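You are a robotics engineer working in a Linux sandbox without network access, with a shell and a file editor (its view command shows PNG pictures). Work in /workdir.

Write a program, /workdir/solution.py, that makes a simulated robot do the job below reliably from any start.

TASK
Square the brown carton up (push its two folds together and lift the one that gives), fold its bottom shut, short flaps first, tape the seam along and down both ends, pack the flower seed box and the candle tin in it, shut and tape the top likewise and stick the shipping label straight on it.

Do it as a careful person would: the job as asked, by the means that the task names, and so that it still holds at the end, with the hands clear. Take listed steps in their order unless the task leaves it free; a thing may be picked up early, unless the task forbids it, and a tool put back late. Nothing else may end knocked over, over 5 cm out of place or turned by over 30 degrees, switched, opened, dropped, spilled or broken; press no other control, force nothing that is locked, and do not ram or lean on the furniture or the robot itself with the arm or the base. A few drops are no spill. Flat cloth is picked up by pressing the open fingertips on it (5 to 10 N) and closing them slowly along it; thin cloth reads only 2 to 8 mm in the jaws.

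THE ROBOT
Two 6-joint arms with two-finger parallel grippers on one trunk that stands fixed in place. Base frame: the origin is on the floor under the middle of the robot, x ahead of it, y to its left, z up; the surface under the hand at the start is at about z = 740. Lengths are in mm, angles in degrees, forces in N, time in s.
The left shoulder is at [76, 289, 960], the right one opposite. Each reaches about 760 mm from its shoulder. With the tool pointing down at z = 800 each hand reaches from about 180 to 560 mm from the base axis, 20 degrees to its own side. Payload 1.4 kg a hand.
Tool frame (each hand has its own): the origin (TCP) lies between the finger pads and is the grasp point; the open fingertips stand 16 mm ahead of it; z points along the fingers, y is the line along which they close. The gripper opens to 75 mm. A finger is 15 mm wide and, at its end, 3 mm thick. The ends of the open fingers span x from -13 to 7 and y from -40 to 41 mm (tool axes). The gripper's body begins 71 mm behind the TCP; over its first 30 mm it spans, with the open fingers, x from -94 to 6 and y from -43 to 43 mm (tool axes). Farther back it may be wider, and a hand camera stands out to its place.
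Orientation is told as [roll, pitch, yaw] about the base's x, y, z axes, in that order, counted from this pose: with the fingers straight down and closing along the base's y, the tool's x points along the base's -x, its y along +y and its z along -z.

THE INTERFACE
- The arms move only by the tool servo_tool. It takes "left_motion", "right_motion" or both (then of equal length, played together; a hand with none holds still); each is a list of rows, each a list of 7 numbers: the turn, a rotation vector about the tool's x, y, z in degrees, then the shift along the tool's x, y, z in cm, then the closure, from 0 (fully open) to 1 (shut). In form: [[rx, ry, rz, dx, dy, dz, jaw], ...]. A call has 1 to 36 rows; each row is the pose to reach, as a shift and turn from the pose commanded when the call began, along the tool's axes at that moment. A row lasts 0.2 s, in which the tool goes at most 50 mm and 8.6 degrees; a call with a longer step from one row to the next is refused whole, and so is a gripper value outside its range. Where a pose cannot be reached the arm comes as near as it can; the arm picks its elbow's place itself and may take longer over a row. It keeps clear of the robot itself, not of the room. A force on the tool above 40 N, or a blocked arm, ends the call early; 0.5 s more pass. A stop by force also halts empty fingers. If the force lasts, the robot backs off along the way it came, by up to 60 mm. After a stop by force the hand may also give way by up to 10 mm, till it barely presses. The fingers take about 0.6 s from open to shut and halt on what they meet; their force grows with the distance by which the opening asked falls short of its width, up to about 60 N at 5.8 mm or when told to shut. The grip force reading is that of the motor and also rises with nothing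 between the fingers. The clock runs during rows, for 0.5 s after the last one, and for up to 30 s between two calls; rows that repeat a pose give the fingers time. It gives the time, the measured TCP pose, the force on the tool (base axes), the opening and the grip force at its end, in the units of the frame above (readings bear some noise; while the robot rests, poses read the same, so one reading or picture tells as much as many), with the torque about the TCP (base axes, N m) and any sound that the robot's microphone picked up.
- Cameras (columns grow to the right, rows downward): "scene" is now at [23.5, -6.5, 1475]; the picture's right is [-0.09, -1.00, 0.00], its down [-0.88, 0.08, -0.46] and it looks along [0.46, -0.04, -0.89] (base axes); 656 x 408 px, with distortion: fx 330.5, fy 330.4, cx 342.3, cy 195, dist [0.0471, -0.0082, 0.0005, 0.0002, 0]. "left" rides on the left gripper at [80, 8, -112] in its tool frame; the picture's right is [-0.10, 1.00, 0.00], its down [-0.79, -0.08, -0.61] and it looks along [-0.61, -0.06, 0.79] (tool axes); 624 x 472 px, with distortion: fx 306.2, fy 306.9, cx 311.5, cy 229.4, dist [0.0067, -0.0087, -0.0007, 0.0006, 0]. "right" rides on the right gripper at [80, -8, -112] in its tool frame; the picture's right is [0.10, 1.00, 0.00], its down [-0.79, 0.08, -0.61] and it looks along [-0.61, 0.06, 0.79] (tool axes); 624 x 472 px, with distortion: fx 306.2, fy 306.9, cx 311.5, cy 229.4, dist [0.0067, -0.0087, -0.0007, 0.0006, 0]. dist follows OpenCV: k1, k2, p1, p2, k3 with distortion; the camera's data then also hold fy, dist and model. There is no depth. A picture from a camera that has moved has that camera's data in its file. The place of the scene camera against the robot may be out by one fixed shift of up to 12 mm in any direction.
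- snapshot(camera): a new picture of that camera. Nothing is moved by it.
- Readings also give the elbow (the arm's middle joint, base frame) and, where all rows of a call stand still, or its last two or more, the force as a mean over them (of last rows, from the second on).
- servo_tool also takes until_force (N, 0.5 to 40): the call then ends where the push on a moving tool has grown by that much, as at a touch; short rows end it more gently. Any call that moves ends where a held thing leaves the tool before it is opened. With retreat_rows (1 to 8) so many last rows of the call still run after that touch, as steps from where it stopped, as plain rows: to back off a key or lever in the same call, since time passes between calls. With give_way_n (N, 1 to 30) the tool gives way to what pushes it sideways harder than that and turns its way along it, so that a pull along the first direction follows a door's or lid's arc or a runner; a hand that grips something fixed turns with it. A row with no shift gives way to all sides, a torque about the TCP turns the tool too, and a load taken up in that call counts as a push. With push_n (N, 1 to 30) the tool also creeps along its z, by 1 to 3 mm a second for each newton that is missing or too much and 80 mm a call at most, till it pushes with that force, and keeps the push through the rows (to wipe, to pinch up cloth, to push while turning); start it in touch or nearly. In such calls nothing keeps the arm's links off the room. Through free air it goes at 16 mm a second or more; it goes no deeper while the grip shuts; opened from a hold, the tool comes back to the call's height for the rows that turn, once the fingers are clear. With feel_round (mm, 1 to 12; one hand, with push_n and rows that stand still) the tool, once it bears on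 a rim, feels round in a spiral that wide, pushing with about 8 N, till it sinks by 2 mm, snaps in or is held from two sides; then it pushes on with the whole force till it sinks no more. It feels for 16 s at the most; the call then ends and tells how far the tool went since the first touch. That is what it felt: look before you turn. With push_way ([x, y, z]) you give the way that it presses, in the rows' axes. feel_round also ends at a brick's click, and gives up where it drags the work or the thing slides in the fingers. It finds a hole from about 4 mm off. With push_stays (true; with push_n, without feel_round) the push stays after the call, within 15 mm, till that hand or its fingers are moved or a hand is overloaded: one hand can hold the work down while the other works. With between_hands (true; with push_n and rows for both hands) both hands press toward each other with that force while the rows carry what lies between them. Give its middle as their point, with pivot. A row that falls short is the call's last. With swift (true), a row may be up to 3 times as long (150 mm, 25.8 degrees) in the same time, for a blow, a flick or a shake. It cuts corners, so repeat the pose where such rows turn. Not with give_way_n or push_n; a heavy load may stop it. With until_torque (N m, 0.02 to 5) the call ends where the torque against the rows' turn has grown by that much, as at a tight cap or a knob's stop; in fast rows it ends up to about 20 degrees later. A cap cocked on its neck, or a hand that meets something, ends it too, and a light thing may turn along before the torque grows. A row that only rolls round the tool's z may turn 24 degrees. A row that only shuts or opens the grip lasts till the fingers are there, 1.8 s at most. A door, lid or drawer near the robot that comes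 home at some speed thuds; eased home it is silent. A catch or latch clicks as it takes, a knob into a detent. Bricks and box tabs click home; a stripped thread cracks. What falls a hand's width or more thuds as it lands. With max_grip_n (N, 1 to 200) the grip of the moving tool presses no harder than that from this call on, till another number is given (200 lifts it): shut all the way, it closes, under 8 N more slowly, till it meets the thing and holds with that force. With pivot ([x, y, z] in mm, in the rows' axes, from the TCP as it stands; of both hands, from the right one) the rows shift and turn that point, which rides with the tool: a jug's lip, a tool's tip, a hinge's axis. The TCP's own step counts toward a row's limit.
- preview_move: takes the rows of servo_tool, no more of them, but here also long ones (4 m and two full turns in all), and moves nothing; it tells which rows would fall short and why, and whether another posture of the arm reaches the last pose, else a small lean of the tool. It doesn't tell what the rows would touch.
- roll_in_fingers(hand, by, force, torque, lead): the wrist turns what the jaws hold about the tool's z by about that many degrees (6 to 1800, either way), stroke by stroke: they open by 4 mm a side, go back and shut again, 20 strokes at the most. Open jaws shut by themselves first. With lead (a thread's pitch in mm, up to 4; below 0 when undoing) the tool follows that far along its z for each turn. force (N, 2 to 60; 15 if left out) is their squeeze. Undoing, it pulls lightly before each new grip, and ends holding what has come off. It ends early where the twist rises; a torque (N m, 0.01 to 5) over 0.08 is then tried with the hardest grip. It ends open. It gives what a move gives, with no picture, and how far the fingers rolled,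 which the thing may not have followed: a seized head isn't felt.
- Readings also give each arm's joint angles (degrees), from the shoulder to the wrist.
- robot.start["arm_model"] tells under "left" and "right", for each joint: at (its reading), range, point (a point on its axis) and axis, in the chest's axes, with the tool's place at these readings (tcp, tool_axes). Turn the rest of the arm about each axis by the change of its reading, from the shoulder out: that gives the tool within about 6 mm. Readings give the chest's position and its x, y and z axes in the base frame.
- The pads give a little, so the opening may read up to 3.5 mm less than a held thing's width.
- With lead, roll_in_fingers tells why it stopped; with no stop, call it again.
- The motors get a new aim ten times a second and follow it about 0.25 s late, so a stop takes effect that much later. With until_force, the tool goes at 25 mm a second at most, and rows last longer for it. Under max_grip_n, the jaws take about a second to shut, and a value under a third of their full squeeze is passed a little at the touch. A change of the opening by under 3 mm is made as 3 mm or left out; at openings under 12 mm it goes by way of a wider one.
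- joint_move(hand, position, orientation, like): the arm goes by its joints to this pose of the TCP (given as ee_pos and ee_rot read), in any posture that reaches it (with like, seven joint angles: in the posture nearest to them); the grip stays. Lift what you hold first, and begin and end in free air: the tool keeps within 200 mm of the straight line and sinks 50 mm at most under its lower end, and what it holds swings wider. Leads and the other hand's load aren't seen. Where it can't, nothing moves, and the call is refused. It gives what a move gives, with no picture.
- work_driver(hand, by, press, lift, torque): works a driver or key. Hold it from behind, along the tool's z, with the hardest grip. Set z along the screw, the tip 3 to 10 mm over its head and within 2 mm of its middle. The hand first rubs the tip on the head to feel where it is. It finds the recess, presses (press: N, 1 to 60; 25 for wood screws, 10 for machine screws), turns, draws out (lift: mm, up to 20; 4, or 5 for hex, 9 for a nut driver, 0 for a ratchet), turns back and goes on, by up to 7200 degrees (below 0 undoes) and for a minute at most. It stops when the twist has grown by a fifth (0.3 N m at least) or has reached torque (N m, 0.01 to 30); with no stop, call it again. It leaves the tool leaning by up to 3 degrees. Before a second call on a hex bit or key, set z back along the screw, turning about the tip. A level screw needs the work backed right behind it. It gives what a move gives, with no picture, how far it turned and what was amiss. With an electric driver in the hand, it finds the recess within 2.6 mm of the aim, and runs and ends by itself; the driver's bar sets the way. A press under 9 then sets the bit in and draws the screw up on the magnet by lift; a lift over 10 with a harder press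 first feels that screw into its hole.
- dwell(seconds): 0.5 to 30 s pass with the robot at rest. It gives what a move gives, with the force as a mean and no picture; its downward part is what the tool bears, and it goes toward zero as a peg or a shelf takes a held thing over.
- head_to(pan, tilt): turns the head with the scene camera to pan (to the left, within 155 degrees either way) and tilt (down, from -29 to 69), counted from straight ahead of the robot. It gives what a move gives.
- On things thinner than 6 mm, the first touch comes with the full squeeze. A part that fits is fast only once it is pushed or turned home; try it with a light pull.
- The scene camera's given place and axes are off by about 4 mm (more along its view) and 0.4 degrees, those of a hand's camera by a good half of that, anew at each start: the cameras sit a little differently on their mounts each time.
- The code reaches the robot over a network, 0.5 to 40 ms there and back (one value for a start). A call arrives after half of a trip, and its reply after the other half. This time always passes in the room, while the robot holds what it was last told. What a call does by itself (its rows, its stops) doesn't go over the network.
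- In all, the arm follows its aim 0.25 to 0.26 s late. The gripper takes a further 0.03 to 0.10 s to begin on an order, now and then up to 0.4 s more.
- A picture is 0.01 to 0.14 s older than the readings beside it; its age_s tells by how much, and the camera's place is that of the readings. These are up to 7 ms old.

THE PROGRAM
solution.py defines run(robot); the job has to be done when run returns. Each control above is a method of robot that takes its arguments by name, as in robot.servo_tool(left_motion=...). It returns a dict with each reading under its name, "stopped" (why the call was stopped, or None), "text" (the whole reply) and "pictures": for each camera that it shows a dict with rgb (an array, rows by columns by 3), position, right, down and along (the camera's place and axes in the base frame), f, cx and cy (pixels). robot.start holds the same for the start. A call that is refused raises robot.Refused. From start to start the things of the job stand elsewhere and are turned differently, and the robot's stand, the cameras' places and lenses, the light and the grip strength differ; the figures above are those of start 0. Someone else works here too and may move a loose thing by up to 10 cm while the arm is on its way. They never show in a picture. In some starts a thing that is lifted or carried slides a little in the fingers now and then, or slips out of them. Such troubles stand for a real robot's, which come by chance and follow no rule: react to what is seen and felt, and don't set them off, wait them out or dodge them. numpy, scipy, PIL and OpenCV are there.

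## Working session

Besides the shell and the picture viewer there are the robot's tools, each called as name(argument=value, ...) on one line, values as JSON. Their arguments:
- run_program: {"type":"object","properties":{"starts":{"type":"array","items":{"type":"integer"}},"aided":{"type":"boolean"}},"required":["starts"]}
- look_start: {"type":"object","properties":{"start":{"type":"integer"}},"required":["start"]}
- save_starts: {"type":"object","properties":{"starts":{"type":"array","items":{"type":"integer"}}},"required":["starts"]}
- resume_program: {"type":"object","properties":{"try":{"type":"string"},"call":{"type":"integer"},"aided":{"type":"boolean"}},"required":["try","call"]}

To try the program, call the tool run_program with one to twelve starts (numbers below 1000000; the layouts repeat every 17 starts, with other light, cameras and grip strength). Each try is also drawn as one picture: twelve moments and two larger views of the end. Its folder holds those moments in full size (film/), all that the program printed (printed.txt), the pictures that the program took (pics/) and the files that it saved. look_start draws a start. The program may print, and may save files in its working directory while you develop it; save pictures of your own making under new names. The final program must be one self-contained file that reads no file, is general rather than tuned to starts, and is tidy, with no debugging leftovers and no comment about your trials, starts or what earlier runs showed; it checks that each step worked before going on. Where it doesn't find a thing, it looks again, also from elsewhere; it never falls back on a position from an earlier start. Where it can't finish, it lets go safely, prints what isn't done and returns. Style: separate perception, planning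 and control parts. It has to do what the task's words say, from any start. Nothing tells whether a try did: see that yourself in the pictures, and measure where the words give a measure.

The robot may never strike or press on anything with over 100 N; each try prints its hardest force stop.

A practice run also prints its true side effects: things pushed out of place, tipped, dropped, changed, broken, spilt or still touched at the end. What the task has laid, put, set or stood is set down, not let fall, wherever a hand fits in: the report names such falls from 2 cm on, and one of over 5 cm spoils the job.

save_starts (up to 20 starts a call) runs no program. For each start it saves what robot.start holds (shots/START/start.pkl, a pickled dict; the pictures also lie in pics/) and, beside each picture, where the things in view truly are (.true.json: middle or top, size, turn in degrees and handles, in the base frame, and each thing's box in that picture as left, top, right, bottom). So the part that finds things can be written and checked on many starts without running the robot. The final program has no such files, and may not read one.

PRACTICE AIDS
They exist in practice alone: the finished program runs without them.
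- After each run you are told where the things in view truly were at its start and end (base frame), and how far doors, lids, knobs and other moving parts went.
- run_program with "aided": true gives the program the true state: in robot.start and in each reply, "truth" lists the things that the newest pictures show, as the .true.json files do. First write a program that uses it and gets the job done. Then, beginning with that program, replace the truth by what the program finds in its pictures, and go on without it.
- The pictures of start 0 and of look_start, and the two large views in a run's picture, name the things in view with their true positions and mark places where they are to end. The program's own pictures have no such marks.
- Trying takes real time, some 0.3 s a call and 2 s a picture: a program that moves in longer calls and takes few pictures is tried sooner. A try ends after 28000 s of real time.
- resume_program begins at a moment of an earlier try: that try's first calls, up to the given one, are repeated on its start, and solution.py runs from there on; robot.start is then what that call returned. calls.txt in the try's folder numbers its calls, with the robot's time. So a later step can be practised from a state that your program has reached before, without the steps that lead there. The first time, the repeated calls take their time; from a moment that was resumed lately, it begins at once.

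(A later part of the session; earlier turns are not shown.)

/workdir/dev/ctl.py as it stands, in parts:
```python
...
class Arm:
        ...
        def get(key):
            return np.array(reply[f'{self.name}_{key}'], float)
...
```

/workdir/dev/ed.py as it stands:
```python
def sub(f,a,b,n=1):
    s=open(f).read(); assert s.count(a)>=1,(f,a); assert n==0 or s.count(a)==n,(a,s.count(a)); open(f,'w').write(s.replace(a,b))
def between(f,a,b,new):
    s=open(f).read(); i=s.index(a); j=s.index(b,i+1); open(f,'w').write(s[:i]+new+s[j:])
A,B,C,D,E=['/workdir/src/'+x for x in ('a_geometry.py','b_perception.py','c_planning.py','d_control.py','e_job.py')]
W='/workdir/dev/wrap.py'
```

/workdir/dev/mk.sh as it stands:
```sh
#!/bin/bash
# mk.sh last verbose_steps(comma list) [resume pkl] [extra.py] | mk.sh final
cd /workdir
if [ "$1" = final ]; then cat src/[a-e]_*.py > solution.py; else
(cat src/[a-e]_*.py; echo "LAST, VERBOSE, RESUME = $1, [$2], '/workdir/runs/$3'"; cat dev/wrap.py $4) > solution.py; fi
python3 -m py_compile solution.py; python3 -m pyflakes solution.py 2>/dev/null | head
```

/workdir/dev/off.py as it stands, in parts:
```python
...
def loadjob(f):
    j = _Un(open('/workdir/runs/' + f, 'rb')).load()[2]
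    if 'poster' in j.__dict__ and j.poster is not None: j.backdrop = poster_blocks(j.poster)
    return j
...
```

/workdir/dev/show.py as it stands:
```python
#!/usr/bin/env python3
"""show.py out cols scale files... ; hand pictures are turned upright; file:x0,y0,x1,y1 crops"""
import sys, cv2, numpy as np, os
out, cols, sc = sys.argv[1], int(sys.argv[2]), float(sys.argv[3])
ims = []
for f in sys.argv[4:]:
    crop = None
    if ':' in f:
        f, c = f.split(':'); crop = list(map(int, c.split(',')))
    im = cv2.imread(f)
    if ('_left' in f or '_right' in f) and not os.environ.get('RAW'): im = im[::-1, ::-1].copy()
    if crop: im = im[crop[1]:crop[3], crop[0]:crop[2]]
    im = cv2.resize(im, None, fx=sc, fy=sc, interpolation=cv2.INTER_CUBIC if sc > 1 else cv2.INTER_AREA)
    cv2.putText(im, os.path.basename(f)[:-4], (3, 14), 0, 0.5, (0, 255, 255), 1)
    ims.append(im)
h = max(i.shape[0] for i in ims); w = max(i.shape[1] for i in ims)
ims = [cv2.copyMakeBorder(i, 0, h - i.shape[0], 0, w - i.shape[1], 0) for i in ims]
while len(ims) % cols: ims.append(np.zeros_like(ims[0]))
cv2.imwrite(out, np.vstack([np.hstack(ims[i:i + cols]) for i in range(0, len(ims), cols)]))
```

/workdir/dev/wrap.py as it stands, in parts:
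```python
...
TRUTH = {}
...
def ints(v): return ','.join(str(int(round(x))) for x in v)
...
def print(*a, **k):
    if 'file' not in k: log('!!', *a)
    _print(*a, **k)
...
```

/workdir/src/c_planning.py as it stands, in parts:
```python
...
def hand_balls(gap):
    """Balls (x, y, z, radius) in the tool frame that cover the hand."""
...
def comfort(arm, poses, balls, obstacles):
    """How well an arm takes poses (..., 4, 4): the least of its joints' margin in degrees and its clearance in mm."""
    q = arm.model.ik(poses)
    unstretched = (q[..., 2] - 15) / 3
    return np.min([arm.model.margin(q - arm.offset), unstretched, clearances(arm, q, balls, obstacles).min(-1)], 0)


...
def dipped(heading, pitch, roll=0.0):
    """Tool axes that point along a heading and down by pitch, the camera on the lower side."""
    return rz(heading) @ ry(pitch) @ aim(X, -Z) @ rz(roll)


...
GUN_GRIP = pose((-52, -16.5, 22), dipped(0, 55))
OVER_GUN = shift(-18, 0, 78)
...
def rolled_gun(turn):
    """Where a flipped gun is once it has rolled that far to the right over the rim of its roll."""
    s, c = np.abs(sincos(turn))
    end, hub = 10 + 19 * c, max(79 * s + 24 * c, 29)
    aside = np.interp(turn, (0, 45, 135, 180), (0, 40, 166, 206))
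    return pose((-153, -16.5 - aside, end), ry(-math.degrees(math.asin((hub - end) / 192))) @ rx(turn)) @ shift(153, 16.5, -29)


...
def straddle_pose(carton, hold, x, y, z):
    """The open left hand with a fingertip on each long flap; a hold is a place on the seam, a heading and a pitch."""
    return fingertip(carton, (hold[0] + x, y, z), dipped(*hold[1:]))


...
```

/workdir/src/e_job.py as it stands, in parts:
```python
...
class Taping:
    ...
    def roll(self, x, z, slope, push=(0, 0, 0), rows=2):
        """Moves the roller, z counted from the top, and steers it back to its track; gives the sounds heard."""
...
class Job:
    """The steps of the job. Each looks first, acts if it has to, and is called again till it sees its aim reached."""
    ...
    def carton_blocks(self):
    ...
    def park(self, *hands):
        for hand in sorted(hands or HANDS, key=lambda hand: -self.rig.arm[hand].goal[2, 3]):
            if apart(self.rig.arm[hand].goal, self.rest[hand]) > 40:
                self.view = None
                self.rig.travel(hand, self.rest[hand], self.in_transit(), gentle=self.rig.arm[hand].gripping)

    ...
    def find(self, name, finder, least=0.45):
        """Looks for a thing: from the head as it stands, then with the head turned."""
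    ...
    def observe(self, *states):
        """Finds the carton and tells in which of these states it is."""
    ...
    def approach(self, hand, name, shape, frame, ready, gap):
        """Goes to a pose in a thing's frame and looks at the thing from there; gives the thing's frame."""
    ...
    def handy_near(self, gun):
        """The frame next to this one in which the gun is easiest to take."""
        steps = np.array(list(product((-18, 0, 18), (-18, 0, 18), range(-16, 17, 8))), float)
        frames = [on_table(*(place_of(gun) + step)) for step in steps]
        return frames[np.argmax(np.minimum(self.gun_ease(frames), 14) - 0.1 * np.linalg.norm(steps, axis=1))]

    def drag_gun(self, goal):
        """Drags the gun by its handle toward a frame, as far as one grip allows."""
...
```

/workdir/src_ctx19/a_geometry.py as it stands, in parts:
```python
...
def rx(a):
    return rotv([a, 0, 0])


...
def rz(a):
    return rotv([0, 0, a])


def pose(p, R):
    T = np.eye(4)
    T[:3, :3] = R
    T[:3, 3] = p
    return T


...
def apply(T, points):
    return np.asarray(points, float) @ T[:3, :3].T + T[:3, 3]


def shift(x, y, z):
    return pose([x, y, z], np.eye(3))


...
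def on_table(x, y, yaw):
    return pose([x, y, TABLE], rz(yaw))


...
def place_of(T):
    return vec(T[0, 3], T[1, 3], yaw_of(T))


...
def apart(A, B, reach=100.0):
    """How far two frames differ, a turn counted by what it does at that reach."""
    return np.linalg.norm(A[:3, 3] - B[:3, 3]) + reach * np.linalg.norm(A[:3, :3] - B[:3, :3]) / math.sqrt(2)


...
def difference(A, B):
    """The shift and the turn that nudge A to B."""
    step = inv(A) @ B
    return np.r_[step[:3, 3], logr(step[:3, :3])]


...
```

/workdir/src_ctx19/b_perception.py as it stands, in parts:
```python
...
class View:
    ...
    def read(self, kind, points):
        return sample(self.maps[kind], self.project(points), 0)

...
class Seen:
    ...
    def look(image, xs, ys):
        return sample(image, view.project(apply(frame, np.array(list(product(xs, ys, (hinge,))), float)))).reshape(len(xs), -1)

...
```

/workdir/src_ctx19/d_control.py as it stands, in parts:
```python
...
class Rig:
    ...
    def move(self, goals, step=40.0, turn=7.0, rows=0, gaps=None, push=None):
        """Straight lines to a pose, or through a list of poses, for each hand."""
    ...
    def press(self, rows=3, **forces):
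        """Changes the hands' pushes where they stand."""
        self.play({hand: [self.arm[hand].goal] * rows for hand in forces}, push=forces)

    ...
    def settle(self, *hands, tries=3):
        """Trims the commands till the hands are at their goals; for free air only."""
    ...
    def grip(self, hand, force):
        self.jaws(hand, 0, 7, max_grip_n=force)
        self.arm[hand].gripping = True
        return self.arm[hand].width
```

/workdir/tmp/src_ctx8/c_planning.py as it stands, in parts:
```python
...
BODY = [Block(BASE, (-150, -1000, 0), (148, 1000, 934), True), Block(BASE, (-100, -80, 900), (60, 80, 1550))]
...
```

resume_program(try="136_start175", call=422, aided=true)

```text
start 175: the program ran to its end; ended at 583 s after 112 calls; force stops 0; side effects: none; picture: runs/140_start175/film.png
truly, at the start (base frame, mm): brown carton middle [475.0, -182.0, 742.0], turned -65.0 degrees; flower seed box middle [421.0, 6.0, 760.0], turned 166.0 degrees; brown carton inside top [435.0, -201.0, 818.0], turned -65.0 degrees; candle tin middle [580.0, 129.0, 761.0], turned 157.0 degrees; shipping label middle [657.0, -62.0, 815.0], turned -60.0 degrees; brown carton left bottom flap middle [383.0, -186.0, 748.0], turned to 0.0 degrees (shut 90.0, open 0.0); brown carton front bottom flap middle [395.0, -220.0, 742.0], turned to 0.0 degrees (shut 90.0, open 0.0); brown carton left wall middle [460.0, -150.0, 748.0], turned to 2.0 degrees (shut 90.0, open 0.0); brown carton back bottom flap middle [459.0, -355.0, 751.0], turned to 0.0 degrees (shut 90.0, open 0.0); brown carton left top flap middle [537.0, -114.0, 748.0], turned to 0.0 degrees (shut 90.0, open 0.0); brown carton back wall middle [539.0, -317.0, 751.0], turned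 to 178.0 degrees (shut 90.0, open 0.0); brown carton front top flap middle [555.0, -144.0, 742.0], turned to 0.0 degrees (shut 90.0, open 0.0); brown carton back top flap middle [620.0, -279.0, 751.0], turned to 0.0 degrees (shut 90.0, open 0.0); spare tape roll middle [485.0, 255.0, 764.0], turned -90.0 degrees; label feeder middle [679.0, -49.0, 777.0], turned -60.0 degrees
truly, at the end (base frame, mm): brown carton middle [422.0, -49.0, 866.0], turned -177.0 degrees; flower seed box middle [379.0, 206.0, 760.0], turned -160.0 degrees; brown carton inside top [427.0, -126.0, 911.0], turned -177.0 degrees; candle tin middle [539.0, 172.0, 761.0], turned 63.0 degrees; shipping label middle [657.0, -62.0, 815.0], turned -60.0 degrees; spare tape roll middle [485.0, 255.0, 764.0], turned -90.0 degrees; brown carton back wall middle [431.0, -203.0, 866.0], turned to 90.2 degrees (shut 90.0, open 0.0); brown carton back bottom flap middle [429.0, -172.0, 940.0], turned to 53.0 degrees (shut 90.0, open 0.0); brown carton right wall middle [315.0, -133.0, 866.0], turned to 89.8 degrees (shut 90.0, open 0.0); brown carton right bottom flap middle [353.0, -130.0, 915.0], turned to 87.3 degrees (shut 90.0, open 0.0); green tape gun middle [538.0, -453.0, 769.0], turned -32.0 degrees; brown carton front bottom flap middle [424.0, -79.0, 941.0], turned to 50.6 degrees (shut 90.0, open 0.0); brown carton back top flap middle [431.0, -202.0, 778.0], turned to 1.0 degrees (shut 90.0, open 0.0); brown carton right top flap middle [315.0, -133.0, 782.0], turned to -0.0 degrees (shut 90.0, open 0.0)
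truly, parts that move: brown carton left bottom flap turns from 90 (shut) to 0 (open) degrees: 0 at the start, 0 to 145.7 on the way, 88.4 at the end; brown carton front bottom flap turns from 90 (shut) to 0 (open) degrees: 0 at the start, -0.6 to 87.4 on the way, 50.6 at the end; brown carton left wall turns from 90 (shut) to 0 (open) degrees: 2 at the start, 2 to 135 on the way, 89.8 at the end; brown carton back bottom flap turns from 90 (shut) to 0 (open) degrees: 0 at the start, -14.5 to 90.3 on the way, 53 at the end; brown carton left top flap turns from 90 (shut) to 0 (open) degrees: 0 at the start, 0 to 0 on the way, 0 at the end; brown carton back wall turns from 90 (shut) to 0 (open) degrees: 178 at the start, 45 to 178 on the way, 90.2 at the end; brown carton front top flap turns from 90 (shut) to 0 (open) degrees: 0 at the start, -1.1 to 4.1 on the way, 1.3 at the end; brown carton back top flap turns from 90 (shut) to 0 (open) degrees: 0 at the start, -0.2 to 4.4 on the way, 1 at the end
[10:422] open ('443,-603,769', -22, 0) w 48.8 lag 2,-2,-6 0,-1,-1
gripped ('443,-603,769', -20, 0) w 39.6 lag -2,-5,-4 1,0,-1
half ('448,-572,769', -19, 1) w 21.8 lag 3,4,6 -2,-1,0
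turned ('476,-527,790', -30, 43) w 21.8 lag -11,2,-11 -2,2,-3
released ('472,-552,769', -40, 0) w 50.0 lag -8,1,-8 -2,2,-2
open ('486,-524,769', -27, 0) w 50.3 lag -1,0,1 0,1,1
gripped ('493,-476,769', -1, 0) w 39.2 lag 3,-6,1 1,0,-1
half ('518,-462,769', -19, 1) w 21.8 lag -1,5,-1 -1,1,0
turned ('540,-422,792', -8, 51) w 22.2 lag -8,8,-15 -4,2,-4
released ('539,-455,769', -30, 0) w 50.3 lag -1,2,-4 -2,0,0
end ('538,-453,769', -32, 0) w 50.3 lag -1,-4,1 0,-1,1
planned [ 507.5 -412.9  -18.3]
[ 536.1 -454.4  -31.7] (False,) 0.6901216500382386
end [534, 582.8]
```

```bash
cd /workdir && P=runs/140_start175/pics; L=($(ls -v $P/*right.png | tail -11)); python3 dev/show.py tmp/a.png 3 0.75 ${L[0]} ${L[1]} ${L[2]} ${L[3]} ${L[5]} ${L[6]}
```

```text
(no output)
```

View /workdir/tmp/a.png

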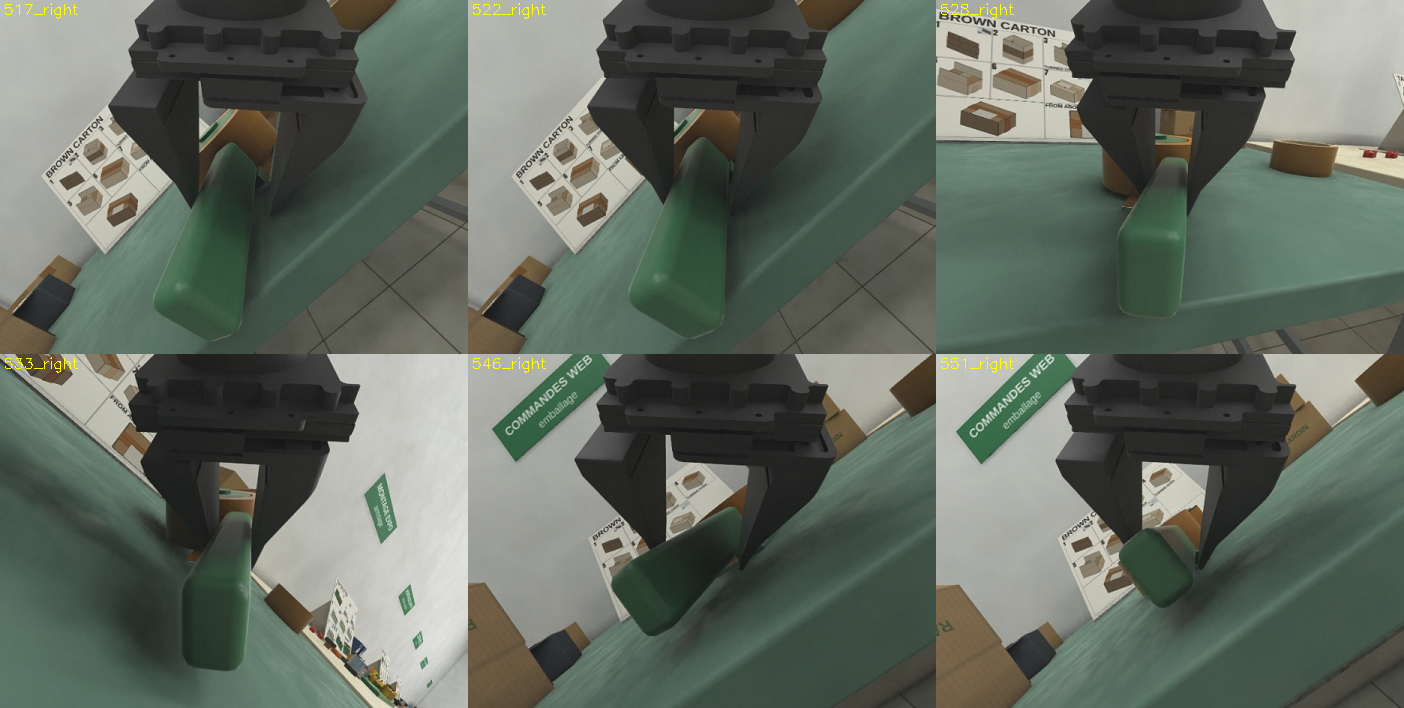

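```bash
cd /workdir && cat > tmp/rollreach.py <<'E'
exec(open('/workdir/dev/off.py').read())
job = loadjob('136_start175/state10.pkl'); arm = job.rig.right
def G(x, rel, p): return pose((x, -16.5, 29), rx(rel) @ dipped(0, p))
ways = {}
for p in (75, 88):
    ways[f'F p{p}'] = [rolled_gun(t) @ G(-65, 0, p) for t in (0, 30, 60, 78)] + [rolled_gun(t) @ G(-75, -90, p) for t in (90, 120, 150)]
for p in (62, 75):
    ways[f'D p{p}'] = [rolled_gun(t) @ G(-80, -65, p) for t in (0, 30, 60, 90)] + [rolled_gun(t) @ G(-80, -115, p) for t in (90, 120, 150, 180)]
for name, W in ways.items():
    W = np.array(W)
    lows = [(apply(T, hand_balls(40)[:, :3])[:, 2] - hand_balls(40)[:, 3]) for T in W]
    print(name, 'low', np.array([l.min() for l in lows]), 'cam', np.array([l[-2:].min() for l in lows]))
    yaws = range(-120, 61, 10)
    for y in (-350, -450, -500, -550):
        row = []
        for x in (450, 500, 550, 600):
            F = np.array([on_table(x, y, a) for a in yaws])
            e = comfort(arm, F[:, None] @ W, hand_balls(46), [*job.tall, *BODY]).min(1)
            ok = [a for a, v in zip(yaws, e) if v > 5]
            row.append(f'{e.max():4.0f} {str((ok[0], ok[-1])) if ok else "":12}')
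        print(y, *row)
E
python3 tmp/rollreach.py
```

```text
F p75 low [12.  15.6 19.3 -0.8 21.4 18.6 11.4] cam [101.3  77.8  31.3  -0.8  63.   61.2  41.8]
-350   -4                 3                 7 (-30, -30)     10 (-40, -30)  
-450    5 (-40, -40)     10 (-50, -50)      7 (-50, -40)     11 (-50, -40)  
-500    3                 7 (-50, -50)     13 (-50, -50)     14 (-50, -40)  
-550    7 (-60, -60)     13 (-60, -60)     11 (-60, -50)     10 (-60, -50)  
F p88 low [12.8 15.7 18.6 10.2 20.9 18.1 11.1] cam [124.9 102.   49.8  12.   93.3  87.9  57.4]
-350   -7                11 (-40, -30)     18 (-50, -30)     11 (-50, -30)  
-450    5                11 (-50, -40)     17 (-60, -40)      5 (-50, -40)  
-500   11 (-50, -50)     11 (-60, -50)     14 (-70, -50)     -2             
-550    8 (-60, -60)     17 (-70, -50)      9 (-80, -50)     -5             
D p62 low [ 0.4 12.7 25.1 13.2 13.2 25.1 12.7  0.4] cam [32.4 44.9 41.  21.1 21.1 41.  44.9 32.4]
-350   -2                21 (-30, -20)     20 (-20, -20)     14 (-20, -20)  
-450   13 (-30, -30)     18 (-40, -30)     18 (-30, -30)     11 (-30, -30)  
-500   19 (-40, -40)     20 (-40, -40)     12 (-40, -40)     -1             
-550   20 (-50, -40)     14 (-50, -40)     15 (-40, -40)     -2             
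D p75 low [ 0.4 12.1 24.  11.9 11.9 24.  12.1  0.4] cam [44.3 70.6 73.  51.  51.  73.  70.6 44.3]
-350    1                 1                -0               -19             
-450   -4               -10               -15               -22             
-500   -0                 0               -25               -28             
-550    1               -22               -16               -30             
```

```bash
cd /workdir && python3 - <<'E'
exec(open('/workdir/dev/ed.py').read())
between(C, 'def rolled_gun(turn)', 'def straddle_pose(', '''def rolling_pose(swing, z, lean):
    """The hand on the handle of a flipped gun, which swings to the right as it rolls over the rim of its roll."""
    return pose((-250, -16.5, 0), rz(-swing)) @ pose((168, 0, z), rx(lean) @ dipped(0, 64))


UNDER_HANDLE, ROLLING, OFF_HANDLE = (np.array([rolling_pose(*point) for point in way]) for way in (
    ((-14, 75, -60), (-10, 35, -65), (1, 35, -65)),
    ((2.5, 48, -58), (5.5, 65, -40), (12.5, 80, -15), (20.5, 80, 5), (28.5, 80, 28), (35.5, 66, 52), (38, 52, 65)),
    ((40, 37, 65), (55, 62, 62), (56, 130, 45))))


def rolling_place(arm, gun, obstacles):
    """The frame, near its own, from which a flipped gun is rolled over; and the comfort of that."""
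    frames = np.array([gun, *[on_table(*place) for place in product((480, 510, 540), range(-520, -379, 35), (-30, -20, -10))]])
    return frames[0], 0


''')
E
cat > tmp/rollreach.py <<'E'
exec(open('/workdir/dev/off.py').read())
job = loadjob('136_start175/state10.pkl'); arm = job.rig.right
W = np.vstack([UNDER_HANDLE, ROLLING, OFF_HANDLE])
MIR = shift(0, -33, 0) @ np.diag([1, -1, 1, 1.])
for W, obs in ((W, []), (W, job.carton_blocks() + job.clutter), (MIR @ W @ np.diag([1, -1, 1, 1.]), job.carton_blocks() + job.clutter)):
    lows = [(apply(T, hand_balls(55)[:, :3])[:, 2] - hand_balls(55)[:, 3]) for T in W]
    print('low', np.array([l.min() for l in lows]), 'cam', np.array([l[-2:].min() for l in lows]))
    yaws = range(-120, 61, 10)
    for y in (-350, -400, -450, -500, -550, -600):
        row = []
        for x in (400, 450, 500, 550, 600):
            F = np.array([on_table(x, y, a) for a in yaws])
            e = comfort(arm, F[:, None] @ W, hand_balls(55), [*job.tall, *BODY, *obs]).min(1)
            ok = [a for a, v in zip(yaws, e) if v > 5]
            row.append(f'{e.max():4.0f} {str((ok[0], ok[-1])) if ok else "":12}')
        print(y, *row)
E
python3 tmp/rollreach.py
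```

```text
low [39.5 -0.5 -0.5 12.6 32.1 55.5 60.3 50.5 31.  16.5  1.5 26.5 96. ] cam [ 85.6  40.3  40.3  60.7  94.5 124.9 127.9 118.2  84.7  57.3  42.3  70.5 155.2]
-350  -16                15 (10, 10)       23 (-10, 20)      25 (-10, 20)      26 (-20, 20)   
-400  -10                20 (0, 0)         23 (-20, 10)      24 (-20, 20)      25 (-20, 10)   
-450    3                21 (-10, 0)       23 (-30, 10)      27 (-30, 10)      24 (-30, 10)   
-500   20 (-20, -20)     23 (-20, -10)     24 (-30, 0)       25 (-30, 0)       22 (-30, 0)    
-550   22 (-30, -20)     23 (-40, -10)     25 (-40, 0)       25 (-40, 0)       20 (-30, -10)  
-600   22 (-40, -20)     26 (-50, -10)     25 (-50, -10)     22 (-40, -10)     16 (-30, -10)  
low [39.5 -0.5 -0.5 12.6 32.1 55.5 60.3 50.5 31.  16.5  1.5 26.5 96. ] cam [ 85.6  40.3  40.3  60.7  94.5 124.9 127.9 118.2  84.7  57.3  42.3  70.5 155.2]
-350  -16                -7                -4                -3                -2             
-400  -10                 1                13 (10, 10)       16 (10, 20)       17 (10, 10)    
-450    3                12 (-10, 0)       20 (-10, 10)      22 (-10, 10)      21 (-10, 10)   
-500   20 (-20, -20)     23 (-20, -10)     24 (-30, 0)       25 (-30, 0)       22 (-30, 0)    
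-550   22 (-30, -20)     23 (-40, -10)     25 (-40, 0)       25 (-40, 0)       20 (-30, -10)  
-600   22 (-40, -20)     26 (-50, -10)     25 (-50, -10)     22 (-40, -10)     16 (-30, -10)  
low [39.5 -0.5 -0.5 12.6 32.1 55.5 60.3 50.5 31.  16.5  1.5 26.5 96. ] cam [ 85.6  40.3  40.3  60.7  94.5 124.9 127.9 118.2  84.7  57.3  42.3  70.5 155.2]
-350  -52               -42               -32               -30               -38             
-400  -32               -37               -28               -22               -26             
-450  -29               -13               -25                -7               -12             
-500  -17                -6                -9                 6 (-10, -10)     -2             
-550    1                 1                 6 (-20, -20)     13 (-20, -20)      8 (-20, -20)  
-600   17 (-70, -40)     18 (-70, -30)     19 (-50, -30)     20 (-50, -30)     17 (-50, -30)  
```

```bash
cd /workdir && cat > dev/x_turn.py <<'E'
def peek(job, name):
    TRUTH.pop('green tape gun', None)
    v = job.rig.look(); h = job.rig.look('right'); t = TRUTH.get('green tape gun')
    G = job.rig.right
    print(name, t and (ints(t['centre']), round(t['yaw']), t.get('tilt')), 'w', G.width, 'lag', ints(G.lag), ints(difference(G.pose, G.goal)[3:]))
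def mirror(W): return shift(0, -33, 0) @ np.diag([1, -1, 1, 1.]) @ W @ np.diag([1, -1, 1, 1.])
def mess(job):
    rig = job.rig
    job.observe('upright', 'inverted')
    job.gun = job.find('tape gun', find_gun).frame
    if job.gun_home is None: job.gun_home = job.handy_near(job.gun)
    place = on_table(500, -605, -40)
    while apart(job.gun, place) > 25:
        job.drag_gun(place); job.gun = job.find('tape gun', find_gun).frame
    job.gun = job.approach('right', 'tape gun', gun_shape, job.gun, OVER_GUN @ GUN_GRIP, 55)
    under, way, off = (list(job.gun @ mirror(W)) for W in (UNDER_HANDLE, ROLLING, OFF_HANDLE))
    rig.move(dict(right=[shift(0, 0, 30) @ under[0], under[0]]), 15, 5)
    rig.settle('right')
    rig.move(dict(right=under[1]), 10, push=dict(right=-2 * Z)); peek(job, 'down')
    rig.move(dict(right=under[2]), 6); peek(job, 'under')
    rig.press(2, right=0 * Z)
    rig.grip('right', 200); peek(job, 'gripped')
    for i, T in enumerate(way):
        rig.move(dict(right=T), 8, 4); peek(job, f'way{i}')
    rig.move(dict(right=off[0]), rows=6, gaps=dict(right=np.linspace(36, 55, 6))); rig.right.gripping = False; peek(job, 'released')
    rig.move(dict(right=off[1:]), 12)
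    job.park(); peek(job, 'end')
    s = job.find('tape gun', find_gun); print(place_of(s.frame), s.extra, s.quality)
    return True
Job.tape_end = lambda job, upright: mess(job)
E
sed -i 's/    rig.move(dict(right=off\[0\]), rows=6, gaps=dict(right=np.linspace(36, 55, 6))); rig.right.gripping = False;/    rig.right.gripping = False; rig.move(dict(right=off[0]), rows=6, gaps=dict(right=np.linspace(36, 55, 6)));/' dev/x_turn.py
dev/mk.sh 11 "" 136_start175/state10.pkl dev/x_turn.py
```

```text
(no output)
```

resume_program(try="136_start175", call=422, aided=true)

```text
start 175: the program ran to its end; ended at 588 s after 119 calls; force stops 0; side effects: none; picture: runs/141_start175/film.png
truly, at the start (base frame, mm): brown carton middle [475.0, -182.0, 742.0], turned -65.0 degrees; flower seed box middle [421.0, 6.0, 760.0], turned 166.0 degrees; brown carton inside top [435.0, -201.0, 818.0], turned -65.0 degrees; candle tin middle [580.0, 129.0, 761.0], turned 157.0 degrees; shipping label middle [657.0, -62.0, 815.0], turned -60.0 degrees; brown carton left bottom flap middle [383.0, -186.0, 748.0], turned to 0.0 degrees (shut 90.0, open 0.0); brown carton front bottom flap middle [395.0, -220.0, 742.0], turned to 0.0 degrees (shut 90.0, open 0.0); brown carton left wall middle [460.0, -150.0, 748.0], turned to 2.0 degrees (shut 90.0, open 0.0); brown carton back bottom flap middle [459.0, -355.0, 751.0], turned to 0.0 degrees (shut 90.0, open 0.0); brown carton left top flap middle [537.0, -114.0, 748.0], turned to 0.0 degrees (shut 90.0, open 0.0); brown carton back wall middle [539.0, -317.0, 751.0], turned to 178.0 degrees (shut 90.0, open 0.0); brown carton front top flap middle [555.0, -144.0, 742.0], turned to 0.0 degrees (shut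 90.0, open 0.0); brown carton back top flap middle [620.0, -279.0, 751.0], turned to 0.0 degrees (shut 90.0, open 0.0); spare tape roll middle [485.0, 255.0, 764.0], turned -90.0 degrees; label feeder middle [679.0, -49.0, 777.0], turned -60.0 degrees
truly, at the end (base frame, mm): brown carton middle [425.0, -54.0, 866.0], turned -178.0 degrees; flower seed box middle [379.0, 206.0, 760.0], turned -160.0 degrees; brown carton inside top [427.0, -131.0, 911.0], turned -178.0 degrees; candle tin middle [539.0, 172.0, 761.0], turned 63.0 degrees; shipping label middle [657.0, -62.0, 815.0], turned -60.0 degrees; spare tape roll middle [485.0, 255.0, 764.0], turned -90.0 degrees; brown carton back wall middle [430.0, -208.0, 866.0], turned to 90.2 degrees (shut 90.0, open 0.0); brown carton back bottom flap middle [429.0, -177.0, 940.0], turned to 53.2 degrees (shut 90.0, open 0.0); brown carton right wall middle [315.0, -135.0, 866.0], turned to 89.8 degrees (shut 90.0, open 0.0); green tape gun middle [531.0, -458.0, 769.0], turned 11.0 degrees; brown carton right bottom flap middle [354.0, -134.0, 915.0], turned to 87.3 degrees (shut 90.0, open 0.0); brown carton front bottom flap middle [426.0, -84.0, 941.0], turned to 50.6 degrees (shut 90.0, open 0.0)
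truly, parts that move: brown carton left bottom flap turns from 90 (shut) to 0 (open) degrees: 0 at the start, 0 to 88.4 on the way, 88.4 at the end; brown carton front bottom flap turns from 90 (shut) to 0 (open) degrees: 0 at the start, 0 to 50.6 on the way, 50.6 at the end; brown carton left wall turns from 90 (shut) to 0 (open) degrees: 2 at the start, 2 to 2 on the way, 2 at the end; brown carton back bottom flap turns from 90 (shut) to 0 (open) degrees: 0 at the start, 0 to 53.2 on the way, 53.2 at the end; brown carton left top flap turns from 90 (shut) to 0 (open) degrees: 0 at the start, 0 to 0 on the way, 0 at the end; brown carton back wall turns from 90 (shut) to 0 (open) degrees: 178 at the start, 90.2 to 178 on the way, 90.2 at the end; brown carton front top flap turns from 90 (shut) to 0 (open) degrees: 0 at the start, 0 to 1.3 on the way, 1.3 at the end; brown carton back top flap turns from 90 (shut) to 0 (open) degrees: 0 at the start, 0 to 0 on the way, 0 at the end
[10:422] down ('498,-596,769', -39, 0) w 54.8 lag 0,4,-4 0,1,1
under ('498,-596,769', -39, 0) w 54.8 lag 1,12,-4 -1,2,2
gripped ('501,-589,771', -36, 6) w 38.9 lag -3,3,-4 0,0,1
way0 ('500,-582,776', -35, 13) w 38.5 lag 0,0,2 0,0,0
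way1 ('507,-573,791', -32, 30) w 38.5 lag -2,0,-1 1,0,0
way2 ('519,-553,804', -25, 56) w 38.5 lag -4,1,-3 0,1,0
way3 ('526,-533,805', -17, 77) w 38.5 lag -3,5,-5 -1,1,0
way4 ('530,-509,805', -9, 101) w 38.5 lag -1,5,-5 -1,0,0
way5 ('530,-480,796', 3, 143) w 33.7 lag 4,2,1 -1,-1,1
way6 ('532,-471,787', 6, 156) w 33.7 lag 3,1,-3 -1,-1,1
released ('531,-458,769', 11, 180) w 55.1 lag 2,1,-1 0,-1,1
end ('531,-458,769', 11, 180) w 55.1 lag -1,-1,-2 0,0,0
[ 525.9 -430.6    9.1] (True,) 0.7059448133192241
end [541, 587.6]
```

```bash
cd /workdir; P=runs/141_start175/pics; L=($(ls -v $P/*right.png | tail -12)); python3 dev/show.py tmp/a.png 3 0.7 ${L[0]} ${L[1]} ${L[2]} ${L[5]} ${L[9]} ${L[10]}; grep -n "def roll_gun_over" -A16 src/e_job.py; grep -n "def rolling_pose" -A18 src/c_planning.py
```

```text
795:    def roll_gun_over(self):
796-        """Rolls the flipped gun over by two quarter turns of its handle; between them it stands on the rim of its roll."""
797-        rig, (first, second) = self.rig, self.gun @ QUARTER_TURNS
798-        rig.move(dict(right=first[0] @ shift(0, 0, -45)), 15, 5)
799-        rig.settle('right')
800-        for way in (first, second):
801-            rig.move(dict(right=way[0]), 10, 5)
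802-            rig.settle('right', tries=1)
803-            if not 18 < rig.grip('right', 25) < 38:
804-                raise Trouble('the tape gun is not between the fingers')
805-            rig.play(dict(right=list(way[1:])))
806-            rig.jaws('right', 50)
807-        rig.move(dict(right=[second[-1] @ shift(0, 0, -45), shift(0, 0, 50) @ second[-1] @ shift(0, 0, -60)]), 15)
808-
809-    def right_gun(self):
810-        """Tells whether the gun lies so that it can be taken for taping; if not, drags it toward that."""
811-        seen = self.find('tape gun', find_gun)
449:def rolling_pose(swing, z, lean):
450-    """The hand on the handle of a flipped gun, which swings to the right as it rolls over the rim of its roll."""
451-    return pose((-250, -16.5, 0), rz(-swing)) @ pose((168, 0, z), rx(lean) @ dipped(0, 64))
452-
453-
454-UNDER_HANDLE, ROLLING, OFF_HANDLE = (np.array([rolling_pose(*point) for point in way]) for way in (
455-    ((-14, 75, -60), (-10, 35, -65), (1, 35, -65)),
456-    ((2.5, 48, -58), (5.5, 65, -40), (12.5, 80, -15), (20.5, 80, 5), (28.5, 80, 28), (35.5, 66, 52), (38, 52, 65)),
457-    ((40, 37, 65), (55, 62, 62), (56, 130, 45))))
458-
459-
460-def rolling_place(arm, gun, obstacles):
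461-    """The frame, near its own, from which a flipped gun is rolled over; and the comfort of that."""
462-    frames = np.array([gun, *[on_table(*place) for place in product((480, 510, 540), range(-520, -379, 35), (-30, -20, -10))]])
463-    return frames[0], 0
464-
465-
466-def straddle_pose(carton, hold, x, y, z):
467-    """The open left hand with a fingertip on each long flap; a hold is a place on the seam, a heading and a pitch."""
```

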